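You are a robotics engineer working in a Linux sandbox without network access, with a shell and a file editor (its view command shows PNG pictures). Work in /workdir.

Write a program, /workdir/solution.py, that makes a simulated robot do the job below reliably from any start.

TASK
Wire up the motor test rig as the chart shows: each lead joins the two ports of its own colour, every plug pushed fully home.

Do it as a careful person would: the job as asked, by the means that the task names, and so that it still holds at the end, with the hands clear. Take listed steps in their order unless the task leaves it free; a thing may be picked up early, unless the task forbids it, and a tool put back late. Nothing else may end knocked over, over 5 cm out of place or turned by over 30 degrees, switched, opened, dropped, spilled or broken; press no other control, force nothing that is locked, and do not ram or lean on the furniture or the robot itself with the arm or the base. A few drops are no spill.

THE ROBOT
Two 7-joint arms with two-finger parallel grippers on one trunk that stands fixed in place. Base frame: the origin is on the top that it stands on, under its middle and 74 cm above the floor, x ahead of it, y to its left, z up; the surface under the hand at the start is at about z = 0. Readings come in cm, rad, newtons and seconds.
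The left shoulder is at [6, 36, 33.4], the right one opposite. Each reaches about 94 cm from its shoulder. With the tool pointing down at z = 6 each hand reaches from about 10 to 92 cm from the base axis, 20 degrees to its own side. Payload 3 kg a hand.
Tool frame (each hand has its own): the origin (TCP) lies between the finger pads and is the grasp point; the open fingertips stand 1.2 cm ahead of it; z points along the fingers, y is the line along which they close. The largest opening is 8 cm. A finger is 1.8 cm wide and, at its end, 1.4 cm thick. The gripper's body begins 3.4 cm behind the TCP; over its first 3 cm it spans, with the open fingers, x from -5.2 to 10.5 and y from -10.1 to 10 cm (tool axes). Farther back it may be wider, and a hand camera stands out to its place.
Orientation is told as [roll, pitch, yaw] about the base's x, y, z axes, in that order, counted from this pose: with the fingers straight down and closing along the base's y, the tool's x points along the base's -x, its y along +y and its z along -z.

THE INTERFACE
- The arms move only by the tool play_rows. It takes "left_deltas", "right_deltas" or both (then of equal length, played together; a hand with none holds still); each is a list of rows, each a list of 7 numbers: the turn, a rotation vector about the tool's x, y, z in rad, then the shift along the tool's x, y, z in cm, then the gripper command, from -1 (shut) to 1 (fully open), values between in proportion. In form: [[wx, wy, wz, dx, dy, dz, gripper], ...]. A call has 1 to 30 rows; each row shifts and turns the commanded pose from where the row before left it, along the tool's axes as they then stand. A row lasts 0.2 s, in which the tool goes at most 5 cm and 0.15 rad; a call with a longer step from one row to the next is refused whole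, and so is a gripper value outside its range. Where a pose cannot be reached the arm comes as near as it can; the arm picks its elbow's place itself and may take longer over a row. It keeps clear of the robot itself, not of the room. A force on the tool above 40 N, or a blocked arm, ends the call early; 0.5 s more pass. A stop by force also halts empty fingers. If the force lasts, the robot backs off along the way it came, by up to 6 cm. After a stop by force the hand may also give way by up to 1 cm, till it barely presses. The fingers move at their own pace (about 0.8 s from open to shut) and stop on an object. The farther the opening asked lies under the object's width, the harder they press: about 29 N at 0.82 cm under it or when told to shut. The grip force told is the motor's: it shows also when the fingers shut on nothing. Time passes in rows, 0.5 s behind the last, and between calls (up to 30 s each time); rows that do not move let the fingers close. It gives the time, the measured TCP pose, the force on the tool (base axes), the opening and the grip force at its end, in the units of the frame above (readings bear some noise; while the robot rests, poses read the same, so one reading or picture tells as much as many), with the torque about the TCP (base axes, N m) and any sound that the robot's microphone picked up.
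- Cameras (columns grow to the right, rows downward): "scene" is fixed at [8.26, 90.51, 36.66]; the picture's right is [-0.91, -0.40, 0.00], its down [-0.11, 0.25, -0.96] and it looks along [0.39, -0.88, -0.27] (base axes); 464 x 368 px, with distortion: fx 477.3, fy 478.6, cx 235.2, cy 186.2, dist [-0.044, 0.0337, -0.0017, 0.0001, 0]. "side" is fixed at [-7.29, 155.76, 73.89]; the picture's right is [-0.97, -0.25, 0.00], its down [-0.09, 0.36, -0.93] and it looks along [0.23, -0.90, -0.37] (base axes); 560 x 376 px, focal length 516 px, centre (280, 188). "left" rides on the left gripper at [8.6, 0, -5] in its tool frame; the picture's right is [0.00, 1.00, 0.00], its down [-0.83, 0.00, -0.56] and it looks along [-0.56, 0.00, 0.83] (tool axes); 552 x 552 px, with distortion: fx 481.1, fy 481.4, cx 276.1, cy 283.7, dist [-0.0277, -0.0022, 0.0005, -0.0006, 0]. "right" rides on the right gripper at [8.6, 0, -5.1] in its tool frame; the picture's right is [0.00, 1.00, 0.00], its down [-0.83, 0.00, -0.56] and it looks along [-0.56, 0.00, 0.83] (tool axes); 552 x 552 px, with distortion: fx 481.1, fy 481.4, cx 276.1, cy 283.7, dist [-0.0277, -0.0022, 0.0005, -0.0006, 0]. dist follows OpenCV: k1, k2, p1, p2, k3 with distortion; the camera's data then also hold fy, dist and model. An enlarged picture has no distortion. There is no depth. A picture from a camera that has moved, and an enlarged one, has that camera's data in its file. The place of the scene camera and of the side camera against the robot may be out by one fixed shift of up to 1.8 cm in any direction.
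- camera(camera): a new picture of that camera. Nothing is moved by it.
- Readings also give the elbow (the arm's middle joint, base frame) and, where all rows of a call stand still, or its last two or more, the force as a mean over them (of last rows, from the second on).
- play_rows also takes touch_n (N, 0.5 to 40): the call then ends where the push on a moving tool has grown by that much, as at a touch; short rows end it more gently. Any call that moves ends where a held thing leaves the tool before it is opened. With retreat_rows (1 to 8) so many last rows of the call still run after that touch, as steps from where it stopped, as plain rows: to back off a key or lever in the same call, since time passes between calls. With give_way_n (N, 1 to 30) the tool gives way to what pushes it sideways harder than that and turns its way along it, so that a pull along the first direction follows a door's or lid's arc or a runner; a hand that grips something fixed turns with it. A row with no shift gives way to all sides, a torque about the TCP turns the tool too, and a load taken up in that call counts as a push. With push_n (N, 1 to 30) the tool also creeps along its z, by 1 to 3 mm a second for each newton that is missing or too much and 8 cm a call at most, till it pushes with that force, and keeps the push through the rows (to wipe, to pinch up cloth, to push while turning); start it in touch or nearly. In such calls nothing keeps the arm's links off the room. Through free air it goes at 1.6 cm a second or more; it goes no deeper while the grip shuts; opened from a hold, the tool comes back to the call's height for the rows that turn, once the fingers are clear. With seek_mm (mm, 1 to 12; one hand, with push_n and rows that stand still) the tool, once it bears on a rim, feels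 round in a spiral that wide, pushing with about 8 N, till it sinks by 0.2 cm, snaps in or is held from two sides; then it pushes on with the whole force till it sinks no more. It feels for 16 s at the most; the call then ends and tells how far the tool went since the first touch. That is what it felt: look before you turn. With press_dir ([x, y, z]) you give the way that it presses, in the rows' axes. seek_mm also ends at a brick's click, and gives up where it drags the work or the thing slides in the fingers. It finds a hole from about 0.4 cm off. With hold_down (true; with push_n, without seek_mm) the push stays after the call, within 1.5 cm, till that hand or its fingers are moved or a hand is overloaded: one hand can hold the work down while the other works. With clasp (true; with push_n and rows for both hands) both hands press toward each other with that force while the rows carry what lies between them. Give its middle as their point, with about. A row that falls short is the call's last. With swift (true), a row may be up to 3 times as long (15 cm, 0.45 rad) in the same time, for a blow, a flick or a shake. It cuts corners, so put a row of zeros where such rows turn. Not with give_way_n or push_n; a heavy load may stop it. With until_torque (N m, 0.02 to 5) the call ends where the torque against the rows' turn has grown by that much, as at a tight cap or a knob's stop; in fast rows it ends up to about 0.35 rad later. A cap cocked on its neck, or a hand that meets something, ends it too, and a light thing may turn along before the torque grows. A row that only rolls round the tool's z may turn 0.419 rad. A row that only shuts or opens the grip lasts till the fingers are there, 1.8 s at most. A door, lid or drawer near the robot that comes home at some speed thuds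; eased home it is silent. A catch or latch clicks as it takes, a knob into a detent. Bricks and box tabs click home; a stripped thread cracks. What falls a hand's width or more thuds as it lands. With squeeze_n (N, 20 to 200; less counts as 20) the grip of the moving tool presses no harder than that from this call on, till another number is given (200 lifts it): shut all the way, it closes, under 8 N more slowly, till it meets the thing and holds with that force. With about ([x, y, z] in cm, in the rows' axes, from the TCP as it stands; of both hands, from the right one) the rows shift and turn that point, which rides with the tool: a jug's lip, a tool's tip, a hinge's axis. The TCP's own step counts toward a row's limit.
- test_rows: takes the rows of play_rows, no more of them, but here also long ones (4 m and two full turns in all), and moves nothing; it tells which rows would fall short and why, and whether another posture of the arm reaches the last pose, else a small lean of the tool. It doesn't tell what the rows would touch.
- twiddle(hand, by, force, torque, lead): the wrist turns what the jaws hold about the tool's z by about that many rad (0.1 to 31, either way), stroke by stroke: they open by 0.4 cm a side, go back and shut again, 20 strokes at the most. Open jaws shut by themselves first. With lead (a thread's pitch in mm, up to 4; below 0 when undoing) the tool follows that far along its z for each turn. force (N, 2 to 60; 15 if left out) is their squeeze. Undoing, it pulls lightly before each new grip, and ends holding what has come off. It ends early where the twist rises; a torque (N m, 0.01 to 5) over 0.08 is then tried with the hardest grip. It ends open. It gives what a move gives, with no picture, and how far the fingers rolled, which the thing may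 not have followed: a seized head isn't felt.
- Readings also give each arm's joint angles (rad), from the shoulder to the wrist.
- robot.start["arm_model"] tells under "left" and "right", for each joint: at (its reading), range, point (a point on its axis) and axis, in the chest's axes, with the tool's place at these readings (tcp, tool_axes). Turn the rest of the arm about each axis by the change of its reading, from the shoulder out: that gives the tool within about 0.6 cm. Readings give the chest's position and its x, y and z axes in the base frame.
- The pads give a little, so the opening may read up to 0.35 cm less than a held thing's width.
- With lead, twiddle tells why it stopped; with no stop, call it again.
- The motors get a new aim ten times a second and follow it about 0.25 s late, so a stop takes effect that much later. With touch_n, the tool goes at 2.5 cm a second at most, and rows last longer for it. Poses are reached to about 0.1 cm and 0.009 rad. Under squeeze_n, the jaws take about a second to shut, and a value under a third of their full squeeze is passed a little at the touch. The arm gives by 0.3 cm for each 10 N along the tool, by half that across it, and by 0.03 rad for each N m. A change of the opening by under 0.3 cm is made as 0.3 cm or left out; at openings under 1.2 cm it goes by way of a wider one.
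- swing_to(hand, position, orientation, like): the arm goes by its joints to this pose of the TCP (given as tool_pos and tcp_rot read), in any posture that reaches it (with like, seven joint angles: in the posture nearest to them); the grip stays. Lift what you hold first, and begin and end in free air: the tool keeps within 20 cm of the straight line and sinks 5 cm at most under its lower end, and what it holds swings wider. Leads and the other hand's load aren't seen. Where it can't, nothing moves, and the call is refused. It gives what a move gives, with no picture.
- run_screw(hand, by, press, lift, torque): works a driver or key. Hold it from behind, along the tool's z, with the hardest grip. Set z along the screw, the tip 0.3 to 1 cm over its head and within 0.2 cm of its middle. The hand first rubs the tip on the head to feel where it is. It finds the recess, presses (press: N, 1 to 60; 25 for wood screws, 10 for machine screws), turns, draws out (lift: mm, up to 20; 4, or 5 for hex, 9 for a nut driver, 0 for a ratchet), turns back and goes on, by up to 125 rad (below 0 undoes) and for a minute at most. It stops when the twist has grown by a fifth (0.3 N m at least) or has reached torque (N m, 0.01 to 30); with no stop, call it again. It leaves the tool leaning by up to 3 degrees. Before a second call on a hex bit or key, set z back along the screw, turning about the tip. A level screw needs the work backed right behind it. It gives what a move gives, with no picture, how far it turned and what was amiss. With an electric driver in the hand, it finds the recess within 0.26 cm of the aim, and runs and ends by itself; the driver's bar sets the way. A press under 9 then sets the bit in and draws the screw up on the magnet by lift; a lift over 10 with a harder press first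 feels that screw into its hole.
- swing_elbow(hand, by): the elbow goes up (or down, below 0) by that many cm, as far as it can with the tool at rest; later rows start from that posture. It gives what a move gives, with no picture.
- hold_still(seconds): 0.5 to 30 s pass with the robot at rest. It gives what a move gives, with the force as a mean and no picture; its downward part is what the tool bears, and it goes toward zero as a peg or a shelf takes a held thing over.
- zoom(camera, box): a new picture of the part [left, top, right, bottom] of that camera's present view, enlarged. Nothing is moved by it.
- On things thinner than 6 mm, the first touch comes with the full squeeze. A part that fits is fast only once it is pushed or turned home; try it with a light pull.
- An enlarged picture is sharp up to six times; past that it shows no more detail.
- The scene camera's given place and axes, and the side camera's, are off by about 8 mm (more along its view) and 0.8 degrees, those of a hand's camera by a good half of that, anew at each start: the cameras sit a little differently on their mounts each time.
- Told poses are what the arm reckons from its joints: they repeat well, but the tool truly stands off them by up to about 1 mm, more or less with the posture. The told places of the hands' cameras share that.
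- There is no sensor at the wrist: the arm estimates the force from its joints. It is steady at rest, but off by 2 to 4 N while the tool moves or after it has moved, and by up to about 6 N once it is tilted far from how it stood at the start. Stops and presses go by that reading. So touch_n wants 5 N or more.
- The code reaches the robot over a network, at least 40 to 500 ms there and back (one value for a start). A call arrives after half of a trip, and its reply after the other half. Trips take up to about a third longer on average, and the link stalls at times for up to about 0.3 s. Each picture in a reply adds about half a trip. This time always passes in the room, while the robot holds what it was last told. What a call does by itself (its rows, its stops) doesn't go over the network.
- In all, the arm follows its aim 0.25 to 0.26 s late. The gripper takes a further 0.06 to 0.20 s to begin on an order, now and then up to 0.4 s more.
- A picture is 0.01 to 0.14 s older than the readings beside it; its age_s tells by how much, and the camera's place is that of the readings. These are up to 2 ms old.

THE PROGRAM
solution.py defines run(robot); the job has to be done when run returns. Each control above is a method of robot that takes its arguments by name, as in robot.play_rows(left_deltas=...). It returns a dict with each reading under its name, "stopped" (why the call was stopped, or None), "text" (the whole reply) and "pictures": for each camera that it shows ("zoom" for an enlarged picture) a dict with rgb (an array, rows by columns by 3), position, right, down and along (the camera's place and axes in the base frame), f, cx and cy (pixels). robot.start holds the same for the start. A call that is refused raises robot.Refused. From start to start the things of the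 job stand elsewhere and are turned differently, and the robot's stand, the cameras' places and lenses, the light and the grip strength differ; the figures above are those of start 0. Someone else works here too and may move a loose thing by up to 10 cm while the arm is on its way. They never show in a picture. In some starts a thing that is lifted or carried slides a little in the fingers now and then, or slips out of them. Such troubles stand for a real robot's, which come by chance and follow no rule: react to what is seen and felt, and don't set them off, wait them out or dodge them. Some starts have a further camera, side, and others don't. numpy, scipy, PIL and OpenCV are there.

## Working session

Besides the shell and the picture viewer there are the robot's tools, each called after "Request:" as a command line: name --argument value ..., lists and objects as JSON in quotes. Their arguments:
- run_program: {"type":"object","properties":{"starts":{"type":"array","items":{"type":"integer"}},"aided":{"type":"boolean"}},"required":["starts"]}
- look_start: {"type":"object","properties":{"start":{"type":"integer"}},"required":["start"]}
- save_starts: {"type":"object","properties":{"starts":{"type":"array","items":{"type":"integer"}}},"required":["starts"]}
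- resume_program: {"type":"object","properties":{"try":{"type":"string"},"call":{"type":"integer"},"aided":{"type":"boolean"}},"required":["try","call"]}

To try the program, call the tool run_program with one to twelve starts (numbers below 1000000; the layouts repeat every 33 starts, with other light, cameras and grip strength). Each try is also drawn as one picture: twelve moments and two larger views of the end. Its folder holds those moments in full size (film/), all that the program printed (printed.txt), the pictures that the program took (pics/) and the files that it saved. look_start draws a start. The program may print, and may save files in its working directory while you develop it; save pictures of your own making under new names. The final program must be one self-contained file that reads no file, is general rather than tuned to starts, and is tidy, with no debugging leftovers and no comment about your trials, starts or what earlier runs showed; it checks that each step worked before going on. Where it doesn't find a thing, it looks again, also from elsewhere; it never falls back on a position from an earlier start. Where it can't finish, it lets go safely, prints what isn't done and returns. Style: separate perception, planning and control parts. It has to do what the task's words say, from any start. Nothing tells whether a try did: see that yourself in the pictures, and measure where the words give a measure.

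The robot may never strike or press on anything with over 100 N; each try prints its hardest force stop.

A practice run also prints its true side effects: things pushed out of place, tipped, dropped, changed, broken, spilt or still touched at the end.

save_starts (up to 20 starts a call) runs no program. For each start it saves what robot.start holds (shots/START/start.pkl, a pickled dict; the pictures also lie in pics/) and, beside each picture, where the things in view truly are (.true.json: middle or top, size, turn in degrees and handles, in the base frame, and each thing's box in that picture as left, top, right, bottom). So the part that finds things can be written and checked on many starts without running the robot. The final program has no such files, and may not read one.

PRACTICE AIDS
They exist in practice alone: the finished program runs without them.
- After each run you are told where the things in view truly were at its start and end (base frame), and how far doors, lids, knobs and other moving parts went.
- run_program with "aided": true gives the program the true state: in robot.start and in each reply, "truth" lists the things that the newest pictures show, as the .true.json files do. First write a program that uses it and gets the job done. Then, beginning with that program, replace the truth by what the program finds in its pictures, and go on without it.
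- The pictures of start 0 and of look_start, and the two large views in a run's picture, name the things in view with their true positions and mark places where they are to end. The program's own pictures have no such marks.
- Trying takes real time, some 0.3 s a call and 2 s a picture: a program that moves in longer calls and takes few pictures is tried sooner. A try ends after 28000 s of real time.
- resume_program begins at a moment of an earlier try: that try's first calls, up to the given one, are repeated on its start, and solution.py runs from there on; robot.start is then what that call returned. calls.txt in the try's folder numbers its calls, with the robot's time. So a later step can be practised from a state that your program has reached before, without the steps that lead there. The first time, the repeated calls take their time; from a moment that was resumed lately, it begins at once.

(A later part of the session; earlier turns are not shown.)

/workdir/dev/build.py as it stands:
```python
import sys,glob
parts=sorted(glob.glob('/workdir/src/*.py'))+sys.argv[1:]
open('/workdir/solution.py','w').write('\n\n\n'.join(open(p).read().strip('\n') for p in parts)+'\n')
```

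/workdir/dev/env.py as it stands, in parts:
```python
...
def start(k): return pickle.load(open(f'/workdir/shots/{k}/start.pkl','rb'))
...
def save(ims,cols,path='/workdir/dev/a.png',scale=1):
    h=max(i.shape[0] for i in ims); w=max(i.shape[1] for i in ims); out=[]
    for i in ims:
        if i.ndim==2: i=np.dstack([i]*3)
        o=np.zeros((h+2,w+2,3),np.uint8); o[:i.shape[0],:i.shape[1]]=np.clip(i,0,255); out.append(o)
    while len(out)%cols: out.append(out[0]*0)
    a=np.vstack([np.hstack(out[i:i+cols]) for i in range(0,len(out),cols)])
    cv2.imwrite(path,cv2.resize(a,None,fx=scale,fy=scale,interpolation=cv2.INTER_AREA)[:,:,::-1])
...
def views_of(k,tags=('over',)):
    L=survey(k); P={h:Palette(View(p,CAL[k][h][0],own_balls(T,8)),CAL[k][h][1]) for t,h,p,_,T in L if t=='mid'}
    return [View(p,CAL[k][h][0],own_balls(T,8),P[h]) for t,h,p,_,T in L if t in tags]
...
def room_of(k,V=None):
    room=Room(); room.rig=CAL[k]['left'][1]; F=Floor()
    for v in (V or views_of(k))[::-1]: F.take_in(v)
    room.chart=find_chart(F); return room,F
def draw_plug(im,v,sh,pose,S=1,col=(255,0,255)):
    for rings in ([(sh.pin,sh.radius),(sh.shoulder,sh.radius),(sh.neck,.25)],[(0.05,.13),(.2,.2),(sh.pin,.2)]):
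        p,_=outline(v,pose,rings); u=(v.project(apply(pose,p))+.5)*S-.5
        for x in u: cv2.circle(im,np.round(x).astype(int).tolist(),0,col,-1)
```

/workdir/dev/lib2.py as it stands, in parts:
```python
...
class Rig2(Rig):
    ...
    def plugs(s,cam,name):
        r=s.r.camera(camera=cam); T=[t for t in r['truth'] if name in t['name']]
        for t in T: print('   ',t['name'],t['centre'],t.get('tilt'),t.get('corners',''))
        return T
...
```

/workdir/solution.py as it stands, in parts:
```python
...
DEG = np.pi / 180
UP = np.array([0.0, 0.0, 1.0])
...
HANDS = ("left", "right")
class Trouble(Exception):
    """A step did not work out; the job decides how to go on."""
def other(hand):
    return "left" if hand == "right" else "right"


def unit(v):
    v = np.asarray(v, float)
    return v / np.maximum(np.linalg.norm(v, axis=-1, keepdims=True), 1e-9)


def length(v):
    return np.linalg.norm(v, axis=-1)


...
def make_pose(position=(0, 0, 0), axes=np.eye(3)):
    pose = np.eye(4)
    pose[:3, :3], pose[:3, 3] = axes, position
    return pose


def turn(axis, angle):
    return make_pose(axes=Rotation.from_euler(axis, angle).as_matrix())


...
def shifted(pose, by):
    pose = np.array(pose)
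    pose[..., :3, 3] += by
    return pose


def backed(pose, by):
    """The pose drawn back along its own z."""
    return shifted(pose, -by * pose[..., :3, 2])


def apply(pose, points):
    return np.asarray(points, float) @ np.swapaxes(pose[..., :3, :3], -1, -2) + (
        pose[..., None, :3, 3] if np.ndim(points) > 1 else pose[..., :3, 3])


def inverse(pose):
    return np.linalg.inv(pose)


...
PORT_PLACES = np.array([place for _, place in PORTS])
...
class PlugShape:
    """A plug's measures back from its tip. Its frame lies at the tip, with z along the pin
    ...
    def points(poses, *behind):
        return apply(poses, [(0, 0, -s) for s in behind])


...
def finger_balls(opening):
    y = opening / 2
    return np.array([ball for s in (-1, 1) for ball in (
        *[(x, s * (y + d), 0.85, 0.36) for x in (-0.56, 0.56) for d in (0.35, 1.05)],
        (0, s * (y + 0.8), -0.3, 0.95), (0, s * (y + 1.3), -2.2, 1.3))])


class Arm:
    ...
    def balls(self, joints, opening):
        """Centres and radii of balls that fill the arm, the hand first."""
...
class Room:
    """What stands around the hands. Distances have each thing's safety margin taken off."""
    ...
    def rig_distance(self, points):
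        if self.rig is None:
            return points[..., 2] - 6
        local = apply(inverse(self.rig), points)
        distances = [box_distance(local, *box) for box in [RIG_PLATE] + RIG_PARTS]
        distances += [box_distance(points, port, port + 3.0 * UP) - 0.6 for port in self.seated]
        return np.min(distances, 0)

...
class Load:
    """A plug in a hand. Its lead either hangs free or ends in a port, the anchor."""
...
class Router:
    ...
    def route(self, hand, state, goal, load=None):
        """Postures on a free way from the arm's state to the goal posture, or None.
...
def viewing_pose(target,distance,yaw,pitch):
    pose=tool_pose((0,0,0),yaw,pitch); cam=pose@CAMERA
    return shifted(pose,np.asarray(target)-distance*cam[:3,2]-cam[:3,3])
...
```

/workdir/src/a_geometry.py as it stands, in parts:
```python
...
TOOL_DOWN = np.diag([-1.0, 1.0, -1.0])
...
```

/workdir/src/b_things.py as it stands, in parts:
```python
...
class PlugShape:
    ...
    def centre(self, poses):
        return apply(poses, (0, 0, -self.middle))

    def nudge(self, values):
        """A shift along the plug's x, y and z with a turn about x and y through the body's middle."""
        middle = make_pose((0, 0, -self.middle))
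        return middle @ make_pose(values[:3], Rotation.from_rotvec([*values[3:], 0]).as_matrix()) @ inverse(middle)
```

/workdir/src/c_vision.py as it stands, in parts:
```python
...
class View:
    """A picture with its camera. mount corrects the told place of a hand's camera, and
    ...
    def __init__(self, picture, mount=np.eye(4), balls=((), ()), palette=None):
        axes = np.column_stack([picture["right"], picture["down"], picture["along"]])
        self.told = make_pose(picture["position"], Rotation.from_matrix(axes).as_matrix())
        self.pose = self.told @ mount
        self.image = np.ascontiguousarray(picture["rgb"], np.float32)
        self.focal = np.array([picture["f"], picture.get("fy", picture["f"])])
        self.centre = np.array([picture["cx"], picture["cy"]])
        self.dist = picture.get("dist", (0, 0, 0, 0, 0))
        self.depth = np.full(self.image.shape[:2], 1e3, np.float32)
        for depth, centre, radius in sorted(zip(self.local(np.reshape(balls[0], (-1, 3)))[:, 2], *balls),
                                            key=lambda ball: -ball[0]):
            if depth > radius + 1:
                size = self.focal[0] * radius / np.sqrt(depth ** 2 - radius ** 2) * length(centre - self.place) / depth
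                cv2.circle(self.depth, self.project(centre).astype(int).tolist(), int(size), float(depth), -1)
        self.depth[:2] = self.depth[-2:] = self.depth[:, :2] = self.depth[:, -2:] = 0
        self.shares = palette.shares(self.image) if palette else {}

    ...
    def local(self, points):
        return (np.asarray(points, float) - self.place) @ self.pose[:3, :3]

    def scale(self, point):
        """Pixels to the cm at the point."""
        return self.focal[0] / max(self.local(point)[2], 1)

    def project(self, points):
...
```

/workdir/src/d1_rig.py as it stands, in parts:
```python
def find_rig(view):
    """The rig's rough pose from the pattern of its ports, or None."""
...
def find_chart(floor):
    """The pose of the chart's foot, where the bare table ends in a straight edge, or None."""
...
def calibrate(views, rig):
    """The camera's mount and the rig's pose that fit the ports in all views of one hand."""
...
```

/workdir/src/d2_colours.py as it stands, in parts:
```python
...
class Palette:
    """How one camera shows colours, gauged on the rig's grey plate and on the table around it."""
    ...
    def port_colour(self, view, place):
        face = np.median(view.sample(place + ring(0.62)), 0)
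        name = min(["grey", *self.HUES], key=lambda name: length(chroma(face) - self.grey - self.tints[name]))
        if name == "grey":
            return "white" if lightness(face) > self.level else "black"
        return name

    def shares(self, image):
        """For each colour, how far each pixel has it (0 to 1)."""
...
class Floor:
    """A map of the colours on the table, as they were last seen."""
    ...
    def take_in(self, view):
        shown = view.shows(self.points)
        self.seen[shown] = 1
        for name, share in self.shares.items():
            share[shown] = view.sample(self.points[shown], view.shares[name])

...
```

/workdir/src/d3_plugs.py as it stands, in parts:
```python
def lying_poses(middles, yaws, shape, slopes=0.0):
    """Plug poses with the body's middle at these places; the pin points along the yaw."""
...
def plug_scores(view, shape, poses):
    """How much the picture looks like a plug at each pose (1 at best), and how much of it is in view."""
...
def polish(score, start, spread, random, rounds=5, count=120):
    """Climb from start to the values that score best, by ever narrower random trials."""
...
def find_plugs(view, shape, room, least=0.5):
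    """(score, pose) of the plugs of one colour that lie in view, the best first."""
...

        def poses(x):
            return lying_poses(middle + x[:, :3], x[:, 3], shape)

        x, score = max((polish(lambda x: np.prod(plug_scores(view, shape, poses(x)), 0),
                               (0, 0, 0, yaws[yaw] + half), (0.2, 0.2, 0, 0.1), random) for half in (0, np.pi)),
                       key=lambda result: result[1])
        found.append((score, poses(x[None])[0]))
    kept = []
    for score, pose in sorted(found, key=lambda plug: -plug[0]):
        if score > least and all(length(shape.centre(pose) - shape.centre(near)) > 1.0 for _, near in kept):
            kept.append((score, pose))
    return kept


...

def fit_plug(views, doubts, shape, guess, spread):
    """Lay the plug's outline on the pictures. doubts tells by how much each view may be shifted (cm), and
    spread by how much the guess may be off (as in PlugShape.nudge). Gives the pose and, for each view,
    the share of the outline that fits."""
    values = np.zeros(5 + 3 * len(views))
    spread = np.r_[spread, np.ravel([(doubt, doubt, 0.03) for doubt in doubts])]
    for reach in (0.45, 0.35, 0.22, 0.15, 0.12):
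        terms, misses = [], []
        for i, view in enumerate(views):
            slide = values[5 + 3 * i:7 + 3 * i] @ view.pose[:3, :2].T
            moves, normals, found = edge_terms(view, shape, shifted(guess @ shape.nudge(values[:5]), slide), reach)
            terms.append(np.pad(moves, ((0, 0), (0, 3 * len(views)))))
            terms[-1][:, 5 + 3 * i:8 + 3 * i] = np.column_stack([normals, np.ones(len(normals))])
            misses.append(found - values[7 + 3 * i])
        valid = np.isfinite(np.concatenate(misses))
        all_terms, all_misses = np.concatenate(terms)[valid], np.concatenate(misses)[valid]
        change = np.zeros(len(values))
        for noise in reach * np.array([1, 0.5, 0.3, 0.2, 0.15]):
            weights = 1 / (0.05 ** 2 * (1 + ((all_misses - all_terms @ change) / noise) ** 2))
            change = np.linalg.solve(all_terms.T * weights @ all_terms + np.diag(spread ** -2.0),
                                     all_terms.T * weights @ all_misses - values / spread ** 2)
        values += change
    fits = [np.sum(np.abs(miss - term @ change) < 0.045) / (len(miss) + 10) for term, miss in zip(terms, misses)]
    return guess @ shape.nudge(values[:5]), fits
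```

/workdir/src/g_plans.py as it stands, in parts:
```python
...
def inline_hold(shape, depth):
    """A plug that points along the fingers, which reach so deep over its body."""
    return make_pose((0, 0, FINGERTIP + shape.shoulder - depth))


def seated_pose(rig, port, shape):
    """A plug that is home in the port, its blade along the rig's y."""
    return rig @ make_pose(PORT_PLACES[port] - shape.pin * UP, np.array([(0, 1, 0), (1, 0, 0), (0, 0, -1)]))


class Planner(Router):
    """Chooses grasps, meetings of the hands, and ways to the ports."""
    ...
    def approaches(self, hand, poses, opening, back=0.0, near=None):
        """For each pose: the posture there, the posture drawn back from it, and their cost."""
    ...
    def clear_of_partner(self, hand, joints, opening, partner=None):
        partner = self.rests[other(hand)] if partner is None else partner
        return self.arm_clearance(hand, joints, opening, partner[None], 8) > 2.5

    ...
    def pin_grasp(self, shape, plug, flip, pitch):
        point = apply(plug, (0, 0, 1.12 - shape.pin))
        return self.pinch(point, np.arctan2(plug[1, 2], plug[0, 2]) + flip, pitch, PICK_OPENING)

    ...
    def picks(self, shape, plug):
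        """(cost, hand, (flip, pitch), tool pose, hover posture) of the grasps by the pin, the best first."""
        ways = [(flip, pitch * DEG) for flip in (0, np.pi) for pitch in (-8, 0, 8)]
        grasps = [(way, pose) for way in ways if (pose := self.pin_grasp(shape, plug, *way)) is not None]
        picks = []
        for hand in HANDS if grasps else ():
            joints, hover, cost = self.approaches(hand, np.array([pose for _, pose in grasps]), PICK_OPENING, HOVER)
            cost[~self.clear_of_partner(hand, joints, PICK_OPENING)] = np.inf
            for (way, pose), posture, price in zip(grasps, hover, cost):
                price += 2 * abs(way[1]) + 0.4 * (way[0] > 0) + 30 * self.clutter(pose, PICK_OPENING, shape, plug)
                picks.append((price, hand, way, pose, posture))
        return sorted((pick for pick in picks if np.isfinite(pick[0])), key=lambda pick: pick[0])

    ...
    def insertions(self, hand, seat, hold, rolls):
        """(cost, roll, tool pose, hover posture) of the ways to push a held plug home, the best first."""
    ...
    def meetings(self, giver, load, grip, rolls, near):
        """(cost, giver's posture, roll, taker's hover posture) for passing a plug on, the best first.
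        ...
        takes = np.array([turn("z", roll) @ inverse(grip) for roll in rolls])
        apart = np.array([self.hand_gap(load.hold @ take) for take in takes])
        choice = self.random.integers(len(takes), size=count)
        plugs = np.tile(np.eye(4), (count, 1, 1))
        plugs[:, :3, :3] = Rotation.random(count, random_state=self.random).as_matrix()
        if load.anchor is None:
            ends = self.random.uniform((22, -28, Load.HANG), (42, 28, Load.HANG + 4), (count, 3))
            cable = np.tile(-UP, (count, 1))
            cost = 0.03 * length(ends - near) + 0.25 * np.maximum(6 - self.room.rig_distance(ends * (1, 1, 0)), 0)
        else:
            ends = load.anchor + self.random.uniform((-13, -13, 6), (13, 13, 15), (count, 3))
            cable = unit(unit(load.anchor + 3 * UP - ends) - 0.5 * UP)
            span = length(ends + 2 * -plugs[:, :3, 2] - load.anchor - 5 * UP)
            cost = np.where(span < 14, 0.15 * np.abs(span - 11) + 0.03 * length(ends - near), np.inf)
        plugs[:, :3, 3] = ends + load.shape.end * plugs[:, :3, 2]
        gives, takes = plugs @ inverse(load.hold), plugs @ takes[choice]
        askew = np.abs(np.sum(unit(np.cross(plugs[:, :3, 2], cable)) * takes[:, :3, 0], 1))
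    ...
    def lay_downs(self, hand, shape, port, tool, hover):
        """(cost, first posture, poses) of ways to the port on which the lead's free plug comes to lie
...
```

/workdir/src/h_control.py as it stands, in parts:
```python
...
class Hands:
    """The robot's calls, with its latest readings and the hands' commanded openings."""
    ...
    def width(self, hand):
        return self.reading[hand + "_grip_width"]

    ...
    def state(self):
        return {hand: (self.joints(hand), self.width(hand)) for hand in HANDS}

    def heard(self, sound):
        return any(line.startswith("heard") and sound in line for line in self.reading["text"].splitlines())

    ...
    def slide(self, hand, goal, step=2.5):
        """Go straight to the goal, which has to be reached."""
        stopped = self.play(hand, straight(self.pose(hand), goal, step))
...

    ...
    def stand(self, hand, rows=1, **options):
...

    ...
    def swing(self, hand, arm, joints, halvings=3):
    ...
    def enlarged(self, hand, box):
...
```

```bash
cd /workdir; cat > src/h2_eyes.py <<'E'
class Eyes:
    """The hands' cameras, with what is known of their mounts and colours."""

    def __init__(self, hands, arms):
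        self.hands, self.arms = hands, arms
        self.lenses = {hand: View(hands.reading["pictures"][hand]) for hand in HANDS}
        self.fittings = {hand: inverse(hands.pose(hand)) @ self.lenses[hand].told for hand in HANDS}
        self.mounts = {hand: np.eye(4) for hand in HANDS}
        self.palettes = dict.fromkeys(HANDS)

    def robot_balls(self, hand):
        """The hand's fingers and the other arm, which its camera may see."""
        partner, fingers = other(hand), finger_balls(self.hands.width(hand))
        centres, radii = self.arms[partner].balls(self.hands.joints(partner)[None], self.hands.width(partner))
        return np.vstack([centres[0], apply(self.hands.pose(hand), fingers[:, :3])]), np.r_[radii, fingers[:, 3]]

    def view(self, hand):
        return View(self.hands.picture(hand), self.mounts[hand], self.robot_balls(hand), self.palettes[hand])

    def close_view(self, hand, point, size):
        """An enlarged picture of a region `size` wide around the point."""
        lens = self.lenses[hand]
        lens.pose = self.hands.pose(hand) @ self.fittings[hand] @ self.mounts[hand]
        bounds = np.array(lens.image.shape[1::-1])
        half = np.clip(lens.scale(point) * size / 2, bounds[0] / 12, bounds.min() / 2)
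        middle = np.clip(lens.project(point), half, bounds - half)
        picture = self.hands.enlarged(hand, np.r_[middle - half, middle + half])
        return View(picture, self.mounts[hand], self.robot_balls(hand), self.palettes[hand])
E
mv src/h_control.py src/h1_hands.py
cat >> src/d3_plugs.py <<'E'


def track_plug(views, doubts, shape, guess, spread):
    """Like fit_plug, but from a rough guess; also gives each view's score."""
    def poses(trials):
        return np.array([guess @ shape.nudge(values) for values in trials])

    def score(trials):
        stack = poses(trials)
        return sum(plug_scores(view, shape, stack)[0] for view in views) - 0.01 * ((trials / spread) ** 2).sum(1)

    rough, _ = polish(score, np.zeros(5), spread, np.random.default_rng(0), count=250)
    pose, fits = fit_plug(views, doubts, shape, guess, spread, rough)
    return pose, fits
E
python3 - <<'E'
s=open('/workdir/src/d3_plugs.py').read()
s=s.replace("def fit_plug(views, doubts, shape, guess, spread):","def fit_plug(views, doubts, shape, guess, spread, first=np.zeros(5)):")
s=s.replace("    values = np.zeros(5 + 3 * len(views))\n","    values = np.r_[first, np.zeros(3 * len(views))]\n")
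open('/workdir/src/d3_plugs.py','w').write(s)
E
cat > src/i_job.py <<'E'
# =============================================================================
# The job
# =============================================================================

ROLLS = np.arange(-180, 180, 15) * DEG
GRIP_DEPTHS = (1.3, 0.8, 0.45)


class Job:
    def __init__(self, robot):
        self.hands, self.room, self.floor = Hands(robot), Room(), Floor()
        self.planner = Planner(robot.start, self.room, self.floor)
        self.arms = self.planner.arms
        self.eyes = Eyes(self.hands, self.arms)
        self.rigs = {}          # the rig's pose as each arm reckons it
        self.ports = {}         # colour: its two ports, the outer one first
        self.seated = set()
        self.sighted = {colour: [] for colour in COLOURS}

    # --- moving ------------------------------------------------------------------------------------

    def go(self, hand, joints, load=None):
        """Swing to the posture; tells whether there was a way."""
        if np.abs(self.hands.joints(hand) - joints).max() < 0.02:
            return True
        way = self.planner.route(hand, self.hands.state(), joints, load)
        for posture in way or ():
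            self.hands.swing(hand, self.arms[hand], posture)
        return way is not None

    def go_to_any(self, hand, poses, dislike=0.0):
        joints, _, cost = self.planner.approaches(hand, np.array(poses), self.hands.width(hand),
                                                  near=self.hands.joints(hand))
        cost = cost + dislike
        cost[~self.planner.clear_of_partner(hand, joints, 8, self.hands.joints(other(hand)))] = np.inf
        return any(self.go(hand, joints[i]) for i in np.argsort(cost)[:3] if np.isfinite(cost[i]))

    def rest(self, hand):
        if not self.go(hand, self.planner.rests[hand]):
            raise Trouble(f"the {hand} arm found no way back")

    def look_at(self, hand, point, distance):
        ways = np.array(list(itertools.product((0, -40, 40, -80, 80), (0, -14, 12)))) * DEG
        poses = [viewing_pose(point, distance, yaw, STRAIGHT_DOWN + lean) for yaw, lean in ways]
        return self.go_to_any(hand, poses, np.abs(ways) @ (0.3, 4))

    # --- getting to know the bench -----------------------------------------------------------------

    def study_rig(self):
        for hand in HANDS:
            pose = self.hands.pose(hand)
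            self.hands.slide(hand, shifted(pose, max(36 - pose[2, 3], 0.1) * UP), 4)
        self.rest("right")
        for place in ((35, 3, 0), (25, 12, 0), (40, 18, 0), (35, -12, 0), (20, -5, 0)):
            if self.look_at("left", np.array(place), 44):
                self.room.rig = find_rig(self.eyes.view("left"))
                if self.room.rig is not None:
                    break
        else:
            raise Trouble("the rig was not found")
        for hand in HANDS:
            self.study_camera(hand)
            self.rest(hand)

    def study_camera(self, hand):
        """See the ports from several sides, to learn the camera's mount and colours and the rig's pose."""
        middle, views = apply(self.room.rig, (-3.5, 3, 2.6)), []
        for distance, yaw, pitch in ((38, 0, 34), (27, 0, 5), (27, 50, 5), (27, 95, 0), (27, 95, 28), (27, 140, 30)):
            if self.go_to_any(hand, [viewing_pose(middle, distance + more, -self.arms[hand].side * yaw * DEG, pitch * DEG)
                                     for more in (0, 6)], (0, 1)):
                views.append(self.eyes.view(hand))
        self.eyes.mounts[hand], self.rigs[hand] = calibrate(views, self.room.rig)
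        self.room.rig = self.rigs[hand]
        self.eyes.palettes[hand] = palette = Palette(views[0], self.room.rig)
        names = [palette.port_colour(views[0], place) for place in apply(self.room.rig, PORT_PLACES)]
        if all(names.count(colour) == 2 for colour in COLOURS):
            outward = np.argsort(-length(PORT_PLACES - (0, 3, 0)))
            self.ports = {colour: [port for port in outward if names[port] == colour] for colour in COLOURS}

    def survey(self):
        """Look the whole bench over for the chart and the loose plugs."""
        views = []
        for hand in HANDS:
            for x, y in ((15, 19), (40, 22)):
                if self.look_at(hand, np.array([x, self.arms[hand].side * y, 0]), 46):
                    views.append(self.eyes.view(hand))
                    self.floor.take_in(views[-1])
            self.rest(hand)
        chart = find_chart(self.floor)
        self.room.chart = self.room.chart if chart is None else chart
        for colour in COLOURS:
            if not self.wired(colour):
                shape = PlugShape(colour)
                found = [plug for view in views for plug in find_plugs(view, shape, self.room)]
                self.sighted[colour] = distinct(found, shape)[:2]

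    def wired(self, colour):
        return self.seated >= set(self.ports[colour])

    # --- one plug ----------------------------------------------------------------------------------

    def connect(self, colour):
        """Bring one more plug of the lead into its port."""
        shape = PlugShape(colour)
        port = next(port for port in self.ports[colour] if port not in self.seated)
        anchors = [apply(self.room.rig, PORT_PLACES[port]) for port in self.ports[colour] if port in self.seated]
        anchor = anchors[0] if anchors else None
        giver, load = self.pick_up(shape, anchor)
        taker = other(giver)
        load = self.hand_over(giver, load, port)
        self.plug_in(taker, load, port)

    def inspect(self, shape):
        """Look at the sighted plugs from above: the best grasp, its plug and the close view of it."""
        spot = np.mean([shape.centre(plug) for _, plug in self.sighted[shape.colour]], 0)
        hand = "left" if spot[1] > 0 else "right"
        if not self.look_at(hand, spot, 34):
            raise Trouble("no view of the lead")
        view = self.eyes.view(hand)
        self.floor.take_in(view)
        self.sighted[shape.colour] = find_plugs(view, shape, self.room)[:2]
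        options = [(pick[0] - 5 * score, plug) for score, plug in self.sighted[shape.colour]
                   for pick in self.planner.picks(shape, plug)[:1]]
        if not options:
            raise Trouble("no plug to grasp")
        plug = min(options, key=lambda option: option[0])[1]
        view = self.eyes.close_view(hand, shape.centre(plug), 10)
        plug, fits = fit_plug([view], [1e-3], shape, plug, (0.02, 0.3, 0.3, 0.15, 0.01))
        return hand, plug, view

    def pick_up(self, shape, anchor):
        looker, plug, above = self.inspect(shape)
        picks = self.planner.picks(shape, plug)
        if not picks:
            raise Trouble("no grasp")
        _, hand, way, pose, hover = picks[0]
        self.rest(other(hand))
        self.hands.fingers(hand, PICK_OPENING + 1.5)
        if not self.go(hand, hover):
            raise Trouble("no way to the plug")
        near = self.eyes.close_view(hand, shape.points(plug, 2.0)[0], 7)
        plug, fits = track_plug([near, above], [1e-3, 0.1], shape, plug, np.array((0.08, 0.3, 0.3, 0.1, 0.1)))
        if fits[0] < 0.35:
            raise Trouble("the plug is not where it was")
        pose = self.planner.pin_grasp(shape, plug, *way)
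        self.hands.opening[hand] = PICK_OPENING
        self.hands.slide(hand, backed(pose, 1.0), 1.5)
        self.hands.slide(hand, pose, 0.4)
        self.hands.fingers(hand, 0)
        if not 0.03 < self.hands.width(hand) < 0.8:
            raise Trouble("the pin is not between the fingers")
        hold = centred(inverse(self.hands.pose(hand)) @ plug)
        load = Load(shape, hold, anchor)
        if anchor is None:
            self.hands.slide(hand, shifted(pose, (Load.HANG - 0.5) * UP), 2.5)
        else:
            inward = unit((anchor - shape.centre(plug)) * (1, 1, 0))
            self.hands.slide(hand, shifted(pose, 7 * UP + 2 * inward), 1.5)
        return hand, load

    def hand_over(self, giver, load, port):
        shape, taker = load.shape, other(giver)
        seat = seated_pose(self.rigs[taker], port, shape)
        for depth in GRIP_DEPTHS:
            grip = inline_hold(shape, depth)
            ways = self.planner.insertions(taker, seat, grip, ROLLS)
            if ways:
                break
        else:
            raise Trouble("the port is out of reach")
        rolls = [roll + half for _, roll, _, _ in ways[:6] for half in (0, np.pi)] if shape.keyed else ROLLS
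        near = (self.hands.pose(giver) @ load.hold)[:3, 3]
        for _, giving, roll, hover in self.planner.meetings(giver, load, grip, rolls, near)[:4]:
            if self.go(giver, giving, load):
                break
        else:
            raise Trouble("the hands cannot meet")
        self.hands.fingers(taker, TAKE_OPENING)
        if not self.go(taker, hover):
            raise Trouble("no way to the other hand")
        plug = self.hands.pose(giver) @ load.hold
        view = self.eyes.close_view(taker, shape.centre(plug), 7)
        plug, fits = track_plug([view], [0.1], shape, plug, np.array((0.2, 0.02, 0.15, 0.02, 0.15)))
        self.hands.slide(taker, plug @ turn("z", roll) @ inverse(grip), 1.0)
        self.hands.fingers(taker, 0)
        if not 0.8 < self.hands.width(taker) < 1.3:
            raise Trouble("the plug is not between the fingers")
        self.hands.fingers(giver, PICK_OPENING + 1)
        self.hands.slide(giver, backed(self.hands.pose(giver), HOVER))
        self.rest(giver)
        hold = self.measure_hold(taker, shape, grip)
        return Load(shape, hold @ turn("z", -roll if shape.keyed else 0), load.anchor)

    def measure_hold(self, hand, shape, hold):
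        tool = self.hands.pose(hand)
        view = self.eyes.close_view(hand, shape.points(tool @ hold, 1.8)[0], 5)
        plug, fits = track_plug([view], [0.03], shape, tool @ hold, np.array((0.25, 0.1, 0.25, 0.01, 0.1)))
        return centred(inverse(tool) @ plug)

    def plug_in(self, hand, load, port):
        shape = load.shape
        seat = seated_pose(self.rigs[hand], port, shape)
        ways = self.planner.insertions(hand, seat, load.hold, (0, np.pi) if shape.keyed else ROLLS)
        for _, _, tool, hover in ways[:4]:
            if load.anchor is not None:
                if self.go(hand, hover, load):
                    break
            elif self.lay_down(hand, load, seat[:3, 3], tool, hover):
                break
        else:
            raise Trouble("no way to the port")
        self.hands.slide(hand, shifted(tool, (shape.pin + 0.4) * UP), 1.2)
        press = -tool[2, :3]
        self.hands.stand(hand, 2, push_n=22, seek_mm=4, press_dir=press.tolist())
        snapped = self.hands.heard("snap")
        self.hands.fingers(hand, RELEASE_OPENING)
        self.hands.slide(hand, shifted(self.hands.pose(hand), 14 * UP))
        self.rest(hand)
        if not snapped:
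            raise Trouble("the plug did not snap in")
        self.seated.add(port)
        self.room.seated.append(PORT_PLACES[port])

    def lay_down(self, hand, load, port, tool, hover):
        for first, poses in itertools.islice(self.planner.lay_downs(hand, load.shape, port, tool, hover), 3):
            if self.go(hand, first, load):
                for pose in poses[1:]:
                    self.hands.slide(hand, pose, 1.2)
                middle = port + 18 * unit((poses[0] - tool)[:3, 3] * (1, 1, 0))
                self.sighted[load.shape.colour] = [(1, lying_poses(middle * (1, 1, 0), [0], load.shape)[0])]
                return True
        return False


def centred(hold):
    """The hold once the fingers have pressed the plug into their middle plane."""
    along = unit(hold[:3, 2] * (1, 0, 1))
    across = np.array([0, 1.0, 0]) * np.sign(hold[1, 1])
    return make_pose(hold[:3, 3] * (1, 0, 1), np.column_stack([np.cross(across, along), across, along]))
E
python3 - <<'E'
s=open('/workdir/src/d3_plugs.py').read()
s=s.replace('''    kept = []
    for score, pose in sorted(found, key=lambda plug: -plug[0]):
        if score > least and all(length(shape.centre(pose) - shape.centre(near)) > 1.0 for _, near in kept):
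''','''    return distinct([(score, pose) for score, pose in found if score > least], shape)


def distinct(found, shape):
    """The best of each cluster of (score, pose), the best first."""
    kept = []
    for score, pose in sorted(found, key=lambda plug: -plug[0]):
        if all(length(shape.centre(pose) - shape.centre(near)) > 1.1 for _, near in kept):
''').replace("                    kept.append","            kept.append")
open('/workdir/src/d3_plugs.py','w').write(s)
E
cat > dev/x_dev.py <<'E'
import pickle,time,traceback,functools
np.set_printoptions(precision=2,suppress=True,linewidth=200)
class Dev:
    F=None; n=0; robot=None; fits=[]; job=None; truth=None; depth=0
def note(*a): print(*a,file=Dev.F); Dev.F.flush()
class Spy:
    def __init__(s,r): s.r=r; s.start=r.start; s.Refused=r.Refused
    def __getattr__(s,name):
        def f(**k):
            Dev.n+=1
            try: r=getattr(s.r,name)(**k)
            except s.Refused as e: note(f'   #{Dev.n} {name} REFUSED',str(e)[:300]); raise
            if 'truth' in r and r['truth']: Dev.truth=r['truth']
            if 'stopped' in r and 'left_tool_pos' in r:
                h=k.get('hand') or ('left' if 'left_deltas' in k else 'right')
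                extra=[l for l in r['text'].splitlines() if l.startswith('heard') or 'touch' in l or 'short' in l or 'slid' in l]
                o={a:b for a,b in k.items() if a not in('hand','left_deltas','right_deltas','position','orientation','like','press_dir')}
                note(f'   #{Dev.n} t{r["t"]:.0f} {name[:4]} {h[0]}',np.array(r[h+'_tool_pos']),np.round(np.array(r[h+'_tcp_rot'])/DEG).astype(int),'w',r[h+'_grip_width'],'F',np.array(r[h+'_ft_force']).round(0),o or '',r['stopped'] or '',' '.join(extra)[:300])
            else: note(f'   #{Dev.n} {name}',k)
            return r
        return f
def brief(a):
    if isinstance(a,PlugShape): return a.colour
    if isinstance(a,(str,int,np.integer)): return str(a)
    return '.'
def trace(cls,name):
    f=getattr(cls,name)
    @functools.wraps(f)
    def g(self,*a,**k):
        note(f'> {name}',*map(brief,a),'cpu',round(time.process_time()))
        return f(self,*a,**k)
    setattr(cls,name,g)
def pack(v):
    ok,b=cv2.imencode('.jpg',v.image.astype(np.uint8)[:,:,::-1],[cv2.IMWRITE_JPEG_QUALITY,97,cv2.IMWRITE_JPEG_SAMPLING_FACTOR,cv2.IMWRITE_JPEG_SAMPLING_FACTOR_444])
    return dict(jpg=b,pose=v.pose,focal=v.focal,centre=v.centre,dist=v.dist,**v.dev)
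_vi=View.__init__
def _vinit(s,picture,mount=np.eye(4),balls=((),()),palette=None,*a,**k):
    _vi(s,picture,mount,balls,palette,*a,**k); s.dev=dict(balls=balls,palette=palette and dict(vars(palette)),n=Dev.n,truth=Dev.truth,tools=Dev.job and {h:(Dev.job.hands.pose(h),Dev.job.hands.width(h)) for h in HANDS})
View.__init__=_vinit
_fit=fit_plug
def fit_plug(views,doubts,shape,guess,spread,*a,**k):
    r=_fit(views,doubts,shape,guess,spread,*a,**k); pose=r[0]
    d=inverse(guess)@pose; c=apply(pose,(0,0,-shape.end/2))
    T=[t for t in (Dev.truth or []) if t['name']==shape.colour+' plug']
    t=min(T,key=lambda t:length(c-t['centre'])) if T else None
    note('   fit',len(Dev.fits),shape.colour,c,'slope',round(np.arcsin(pose[2,2])/DEG),'moved',shape.centre(d)+shape.middle*UP,d[:2,2],'fits',np.array(r[1]),'| err',t and c-t['centre'],t and t['tilt'])
    Dev.fits.append(dict(views=[pack(v) for v in views],doubts=doubts,colour=shape.colour,guess=guess,spread=spread,pose=pose,fits=r[1],caller=[f.name for f in traceback.extract_stack()[-6:-1]]))
    return r
for _n in [n for n in vars(Job) if n not in('__init__','go','go_to_any','rest','look_at','wired','anchor','shape') and not n.startswith('__') and callable(getattr(Job,n)) and not isinstance(vars(Job)[n],staticmethod)]: trace(Job,_n)
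def dev_run(robot,body):
    Dev.F=open('log.txt','w')
    try:
        Dev.job=Job(Spy(robot)); body(Dev.job)
    except Exception as e:
        traceback.print_exc(file=Dev.F); print('EXC',str(e)[:100])
    pickle.dump(Dev.fits,open('fits.pkl','wb')); Dev.F.close()
E
cat > dev/x_t1.py <<'E'
def run(robot):
    def body(job):
        job.study_rig(); job.survey()
        for c in COLOURS[:1]:
            job.connect(c); job.connect(c)
    dev_run(robot,body)
E
python3 dev/build.py dev/x_dev.py dev/x_t1.py; python3 -c "
import ast;ast.parse(open('solution.py').read())"; sed -n '/^def distinct/,/^def outline/p' solution.py
```

```text
def distinct(found, shape):
    """The best of each cluster of (score, pose), the best first."""
    kept = []
    for score, pose in sorted(found, key=lambda plug: -plug[0]):
        if all(length(shape.centre(pose) - shape.centre(near)) > 1.1 for _, near in kept):
            kept.append((score, pose))
    return kept


def outline(view, pose, rings, spacing=0.08):
```

```bash
cd /workdir; cat > dev/t15.py <<'E'
exec(open('dev/env.py').read())
k=0; V=views_of(k); room,F=room_of(k,V); P=Planner(start(k),room,F)
def eul(p): return (Rotation.from_matrix(p[:3,:3]@TOOL_DOWN).as_euler('xyz')/DEG).round()
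for col,port in (('orange',2),('red',10)):
    sh=PlugShape(col); pl=distinct([p for v in V for p in find_plugs(v,sh,room)],sh)[0][1]
    t=time.time(); pk=P.picks(sh,pl); print(col,time.time()-t,[(round(p[0],1),p[1],np.round(p[2],1)) for p in pk[:4]],pk[0][3][:3,3])
    h=pk[0][1]; hold=centred(inverse(pk[0][3])@pl); seat=seated_pose(room.rig,port,sh)
    for d in GRIP_DEPTHS:
        t=time.time(); w=P.insertions(other(h),seat,inline_hold(sh,d),ROLLS); print(d,round(time.time()-t,1),[(round(x[0],1),eul(x[2])[2]) for x in w[:5]])
        if w: break
    for anchor in (None,seat[:3,3]+1.38*UP):
      for flip in (0,np.pi):
        hold=centred(inverse(P.pin_grasp(sh,pl,flip,0))@pl)
        t=time.time(); M=P.meetings(h,Load(sh,hold,anchor),inline_hold(sh,d),ROLLS,pl[:3,3]); print('meet',flip,round(time.time()-t,1),len(M))
        for c,g,r,hv in M[:2]:
            a=P.arms[h].poses(g[None])[0]; b=P.arms[other(h)].poses(hv[None])[0]; print('  ',round(c,1),round(r/DEG),a[:3,3],a[:3,2],a[:3,0],b[:3,2],b[:3,0])
    t=time.time(); f,ps=next(P.lay_downs(other(h),sh,seat[:3,3],w[0][2],w[0][3])); print('lay',time.time()-t,ps[0][:3,3])
E
python3 dev/t15.py 2>&1 | tail -40
```

```text
orange 0.04924154281616211 [(np.float64(1.2), 'left', array([0., 0.])), (np.float64(1.4), 'left', array([ 0. , -0.1])), (np.float64(1.5), 'left', array([0. , 0.1])), (np.float64(1.6), 'left', array([3.1, 0. ]))] [ 19.38 -13.63   1.33]
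1.3 0.0 [(np.float64(0.3), np.float64(90.0))]
meet 0 0.3 19
   1.0 30 [ 35.12 -13.7   25.97] [ 0.68 -0.13 -0.72] [ 0.34 -0.82  0.46] [-0.34  0.82 -0.46] [-0.26  0.39  0.88]
   1.3 30 [ 35.82 -17.35  26.63] [ 0.41 -0.14 -0.9 ] [ 0.56 -0.75  0.36] [-0.56  0.75 -0.36] [0.01 0.44 0.9 ]
meet 3.141592653589793 0.4 21
   0.1 -30 [ 32.19 -16.7   27.53] [-0.41 -0.53 -0.74] [-0.33  0.85 -0.42] [-0.33  0.85 -0.42] [-0.07  0.42  0.91]
   0.3 -30 [ 37.16 -19.32  25.63] [-0.38 -0.67 -0.64] [-0.4   0.74 -0.53] [-0.4   0.74 -0.53] [-0.08  0.55  0.83]
meet 0 0.1 14
   0.9 -30 [23.2  -4.51 10.28] [ 0.5  -0.34 -0.79] [ 0.63 -0.48  0.61] [-0.63  0.48 -0.61] [-0.73 -0.11  0.67]
   1.4 30 [35.15  7.18 11.09] [ 0.18 -0.92 -0.35] [-0.61 -0.38  0.7 ] [ 0.61  0.38 -0.7 ] [0.24 0.75 0.62]
meet 3.141592653589793 0.4 29
   -0.1 15 [38.03  9.76  8.63] [ 0.01 -0.43 -0.9 ] [-0.12  0.89 -0.43] [-0.12  0.89 -0.43] [0.25 0.45 0.86]
   0.2 -30 [35.14 -2.3  11.37] [-0.25 -0.76 -0.6 ] [-0.34  0.65 -0.68] [-0.34  0.65 -0.68] [-0.24  0.64  0.73]
lay 0.20343613624572754 [15.98  1.17 23.02]
red 0.04679727554321289 [(np.float64(0.8), 'left', array([ 0. , -0.1])), (np.float64(0.8), 'left', array([0., 0.])), (np.float64(1.2), 'left', array([3.1, 0.1])), (np.float64(1.2), 'left', array([3.1, 0. ]))] [48.64 23.41  1.4 ]
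1.3 0.1 [(np.float64(-0.3), np.float64(0.0)), (np.float64(-0.3), np.float64(15.0)), (np.float64(-0.3), np.float64(-15.0)), (np.float64(-0.3), np.float64(30.0)), (np.float64(-0.2), np.float64(-30.0))]
meet 0 0.2 16
   1.4 30 [36.27 27.38 25.3 ] [-0.01 -0.82 -0.57] [-0.42 -0.51  0.75] [ 0.42  0.51 -0.75] [0.46 0.59 0.66]
   1.5 -30 [41.75 24.27 25.72] [-0.6  -0.34 -0.72] [ 0.05 -0.92  0.39] [-0.05  0.92 -0.39] [0.12 0.39 0.91]
meet 3.141592653589793 0.4 26
   0.5 0 [ 39.19 -13.61  24.23] [ 0.11 -0.42 -0.9 ] [-0.14  0.89 -0.43] [-0.14  0.89 -0.43] [-0.11  0.42  0.9 ]
   0.5 -15 [ 34.12 -16.4   24.98] [-0.1  -0.58 -0.81] [-0.46  0.74 -0.48] [-0.46  0.74 -0.48] [-0.13  0.48  0.87]
meet 0 0.2 12
   0.5 30 [37.63 13.95 10.04] [-0.34 -0.34 -0.88] [-0.09 -0.92  0.39] [ 0.09  0.92 -0.39] [0.76 0.19 0.62]
   1.2 30 [37.63 19.11  8.86] [ 0.03 -0.79 -0.61] [-0.15 -0.61  0.78] [ 0.15  0.61 -0.78] [0.47 0.65 0.6 ]
meet 3.141592653589793 0.4 20
   0.3 45 [39.51 10.4  13.02] [-0.42 -0.53 -0.73] [ 0.78  0.2  -0.59] [ 0.78  0.2  -0.59] [ 0.63 -0.2   0.75]
   0.3 -30 [35.57 16.89 14.68] [-0.85 -0.21 -0.48] [ 0.24  0.67 -0.71] [ 0.24  0.67 -0.71] [0.5  0.54 0.68]
lay 0.1380302906036377 [ 9.01 13.15 23.33]
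```

Request:
run_program --starts '[0]' --aided true

```text
start 0: the program ran to its end; ended at 77 s after 56 calls; force stops 0; side effects: none; picture: runs/026_start0/film.png
truly, at the start (base frame, cm): red lead middle [49.9, 33.1, 0.3]; red plug middle [45.2, 26.7, 0.6], turned 162.0 degrees; red plug middle [49.3, 25.2, 0.6], turned 162.0 degrees; black lead middle [37.0, 29.1, 0.3]; black plug middle [32.7, 22.3, 0.6], turned 165.0 degrees; black plug middle [37.0, 21.1, 0.6], turned 166.0 degrees; blue lead middle [42.1, -22.8, 0.3]; yellow lead middle [35.1, -25.2, 0.3]; yellow plug middle [30.8, -18.5, 0.6], turned -162.0 degrees; yellow plug middle [35.0, -17.2, 0.6], turned -162.0 degrees; orange lead middle [27.0, -19.9, 0.3]; orange plug middle [20.6, -15.2, 0.6], turned -140.0 degrees; orange plug middle [24.0, -12.4, 0.6], turned -140.0 degrees; white lead middle [23.7, 34.5, 0.3]; white plug middle [21.5, 27.1, 0.6], turned -129.0 degrees; white plug middle [25.9, 27.1, 0.6], turned -163.0 degrees
truly, at the end (base frame, cm): red lead middle [49.9, 33.1, 0.3]; red plug middle [45.2, 26.7, 0.6], turned 162.0 degrees; red plug middle [49.3, 25.2, 0.6], turned 162.0 degrees; black lead middle [37.0, 29.1, 0.3]; black plug middle [32.7, 22.3, 0.6], turned 165.0 degrees; black plug middle [37.0, 21.1, 0.6], turned 166.0 degrees; blue lead middle [42.1, -22.8, 0.3]; blue plug middle [39.4, -15.3, 0.6], turned -174.0 degrees; blue plug middle [43.7, -15.0, 0.6], turned -174.0 degrees; yellow lead middle [35.1, -25.2, 0.3]; yellow plug middle [30.8, -18.5, 0.6], turned -162.0 degrees; yellow plug middle [35.0, -17.2, 0.6], turned -162.0 degrees; orange lead middle [27.0, -19.9, 0.3]; orange plug middle [20.6, -15.2, 0.6], turned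 -140.0 degrees; orange plug middle [24.0, -12.4, 0.6], turned -140.0 degrees; white lead middle [23.7, 34.5, 0.3]
  return _methods._mean(a, axis=axis, dtype=dtype,
  ret = um.true_divide(
  ret = ret.dtype.type(ret / rcount)
EXC the plug is not where it was
```

```bash
cd /workdir; d=$(ls -dt runs/*/ | head -1); echo $d; sed -n '/> connect/,$p' $d/log.txt | cut -c1-230 | head -90
```

```text
runs/026_start0/
> connect orange cpu 6
> pick_up orange . cpu 6
> inspect orange cpu 6
   #48 t66 swin r [ 32.67 -21.94  26.49] [14 15 35] w 8.0 F [ 2. -1. -1.]   
   #49 t68 swin r [ 26.99 -14.07  25.61] [ 0 34  0] w 8.0 F [ 1. -1. -1.]   
   #50 camera {'camera': 'right'}
   #51 zoom {'camera': 'right', 'box': [186, 187, 325, 326]}
   fit 0 orange [ 20.67 -15.25   0.55] slope 0 moved [-0. -0.  0.] [ 0. -0.] fits [0.] | err [ 0.07 -0.05 -0.05] 90
   #52 t71 swin r [ 35.24 -27.47  27.35] [12  4 56] w 8.0 F [ 1.  0. -0.]   
   #53 t72 swin r [ 36.98 -36.02  29.06] [ 0  0 90] w 8.0 F [ 1.  1. -1.]   
   #54 t74 play l [37.05 36.   28.97] [  0   0 -90] w 3.5 F [ 1. -0.  2.]   
   #55 t76 swin l [ 19.31 -13.58   6.31] [  0   0 129] w 3.5 F [ 3. -0.  0.]   
   #56 zoom {'camera': 'left', 'box': [161, 127, 430, 395]}
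   fit 1 orange [ 20.67 -15.25   0.55] slope 0 moved [-0. -0.  0.] [ 0. -0.] fits [0. 0.] | err [ 0.07 -0.05 -0.05] 90
Traceback (most recent call last):
  File "solution.py", line 1433, in dev_run
    Dev.job=Job(Spy(robot)); body(Dev.job)
                             ~~~~^^^^^^^^^
  File "solution.py", line 1443, in body
    job.connect(c); job.connect(c)
    ~~~~~~~~~~~^^^
  File "solution.py", line 1411, in g
    return f(self,*a,**k)
  File "solution.py", line 1247, in connect
    giver, load = self.pick_up(shape, anchor)
                  ~~~~~~~~~~~~^^^^^^^^^^^^^^^
  File "solution.py", line 1411, in g
    return f(self,*a,**k)
  File "solution.py", line 1283, in pick_up
    raise Trouble("the plug is not where it was")
<run_path>.Trouble: the plug is not where it was
```

```bash
cd /workdir; cat >> dev/env.py <<'E'
def unpack(d):
    P=None
    if d['palette']: P=Palette.__new__(Palette); P.__dict__.update(d['palette'])
    R=d['pose']; pic=dict(rgb=cv2.imdecode(d['jpg'],1)[:,:,::-1],position=R[:3,3],right=R[:3,0],down=R[:3,1],along=R[:3,2],f=d['focal'][0],fy=d['focal'][1],cx=d['centre'][0],cy=d['centre'][1],dist=d['dist'])
    return View(pic,np.eye(4),d['balls'],P)
def rundir(x=None):
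    import os
    L=sorted(glob.glob(f'/workdir/runs/*_start{x}' if x is not None and '_' not in str(x) else f'/workdir/runs/{x or "*"}'),key=os.path.getmtime); return L[-1]
def fits_of(x=None): return pickle.load(open(rundir(x)+'/fits.pkl','rb'))
E
cat > dev/f.py <<'E'
exec(open('/workdir/dev/env.py').read())
# usage: f.py start[:i,j,..] ...   [-s shows shares]
ims=[]; A=[a for a in sys.argv[1:] if a[0]!='-']
for a in A:
    x,_,idx=a.partition(':'); F=fits_of(x)
    for i in ([int(j) for j in idx.split(',')] if idx else range(len(F))):
        f=F[i]; sh=PlugShape(f['colour'])
        for d in f['views'][:None if '-a' in sys.argv else 1]:
            v=unpack(d); im=np.clip(v.image*1.2,0,255); im[v.depth<v.local(f['pose'][:3,3])[2]]*=0.8
            draw_plug(im,v,sh,f['guess'],1,(0,255,0)); draw_plug(im,v,sh,f['pose']); cv2.putText(im,f'{x}:{i}',(5,25),0,.8,(255,255,255),2); ims.append(im)
            if '-s' in sys.argv: ims.append(np.dstack([v.shares[sh.colour],v.shares[sh.pin_colour],v.shares['table']*.4])*255)
save(ims,min(len(ims),4),scale=.62 if len(ims)>2 else 1)
E
python3 dev/f.py 0 -s; python3 - <<'E'
exec(open('/workdir/dev/env.py').read())
f=fits_of(0)[0]; print({k:v for k,v in f['views'][0].items() if k in('focal','centre','dist','pose')})
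E
```

```text
{'pose': array([[  0.  ,   1.  ,   0.  ,  22.77],
       [  1.  ,  -0.  ,   0.  , -13.97],
       [  0.  ,   0.  ,  -1.  ,  35.03],
       [  0.  ,   0.  ,   0.  ,   1.  ]]), 'focal': array([1906.8, 1906.8]), 'centre': array([357.7, 384.1]), 'dist': (0, 0, 0, 0, 0)}<string>:13: RuntimeWarning: invalid value encountered in cast
```

View /workdir/dev/a.png

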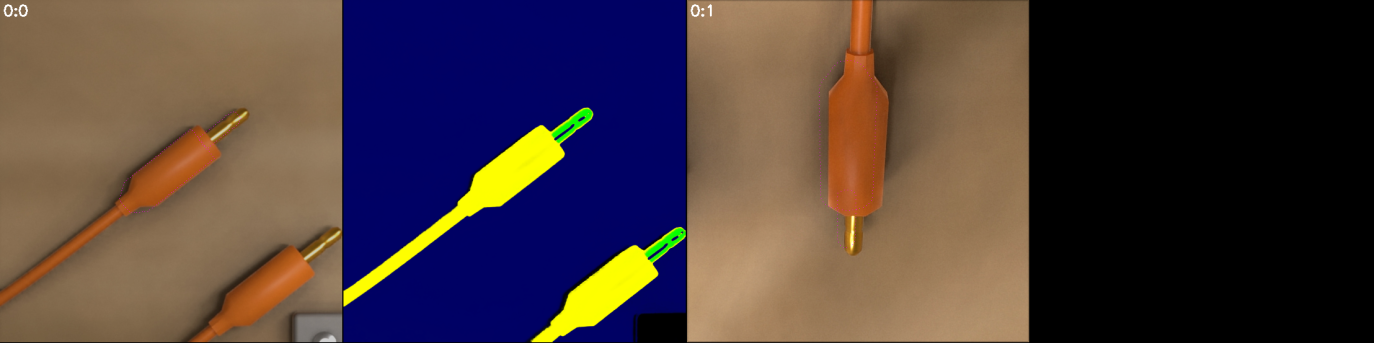

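```bash
cd /workdir; python3 - <<'E'
s=open('src/c_vision.py').read()
a=s.index("        self.depth = np.full("); b=s.index("        self.depth[:2] =")
s=s[:a]+'''        self.depth = self.ball_depths(self.local(np.reshape(balls[0], (-1, 3))), np.array(balls[1]))
'''+s[b:]
s=s.replace('''    def scale(self''','''    def ball_depths(self, centres, radii):
        """For each pixel, the depth of the nearest ball that covers it."""
        size = self.image.shape[1::-1]
        pixels = np.stack(np.meshgrid(*(np.arange(1.5, n, 4) for n in size)), -1)
        rays = unit(np.dstack([(pixels - self.centre) / self.focal, np.ones(pixels.shape[:2])]))
        along = rays @ centres.T
        covered = (along > 0) & (along ** 2 > (centres ** 2).sum(1) - radii ** 2)
        depths = np.min(np.where(covered, centres[:, 2], 1e3), -1, initial=1e3)
        return cv2.resize(np.float32(depths), size, interpolation=cv2.INTER_NEAREST)

    def scale(self''')
open('src/c_vision.py','w').write(s)
s=open('dev/env.py').read()
s=s.replace("np.round(x).astype(int).tolist(),0,col,-1)","np.round(x).astype(int).tolist(),1,col,-1)")
open('dev/env.py','w').write(s)
s=open('src/g_plans.py').read()
s=s.replace("price += 2 * abs(way[1]) + 0.4 * (way[0] > 0) + 30","price += 2 * abs(way[1]) + 0.05 * max(-self.arms[hand].side * pose[1, 3], 0) + 30")
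s=s.replace("cost = 0.03 * length(ends - near) + 0.25 * np.maximum(6 - self.room.rig_distance(ends * (1, 1, 0)), 0)","cost = 0.08 * length(ends - near) + 0.25 * np.maximum(6 - self.room.rig_distance(ends * (1, 1, 0)), 0)")
open('src/g_plans.py','w').write(s)
E
cat > dev/b.sh <<'E'
#!/bin/bash
cd /workdir; python3 dev/build.py dev/x_dev.py dev/${1:-x_t1}.py; python3 -c "import ast;ast.parse(open('solution.py').read())"
E
cat > dev/l.sh <<'E'
#!/bin/bash
# l.sh start [from-pattern] [n]
d=$(ls -dt /workdir/runs/*_start$1/ | head -1); echo $d; sed -n "/${2:-> connect}/,\$p" $d/log.txt | grep -v -e '^  File' -e '^    [ ~^a-zA-Z]' | cut -c1-${4:-200} | head -${3:-80}
E
chmod +x dev/*.sh; dev/b.sh
```

```text
(no output)
```

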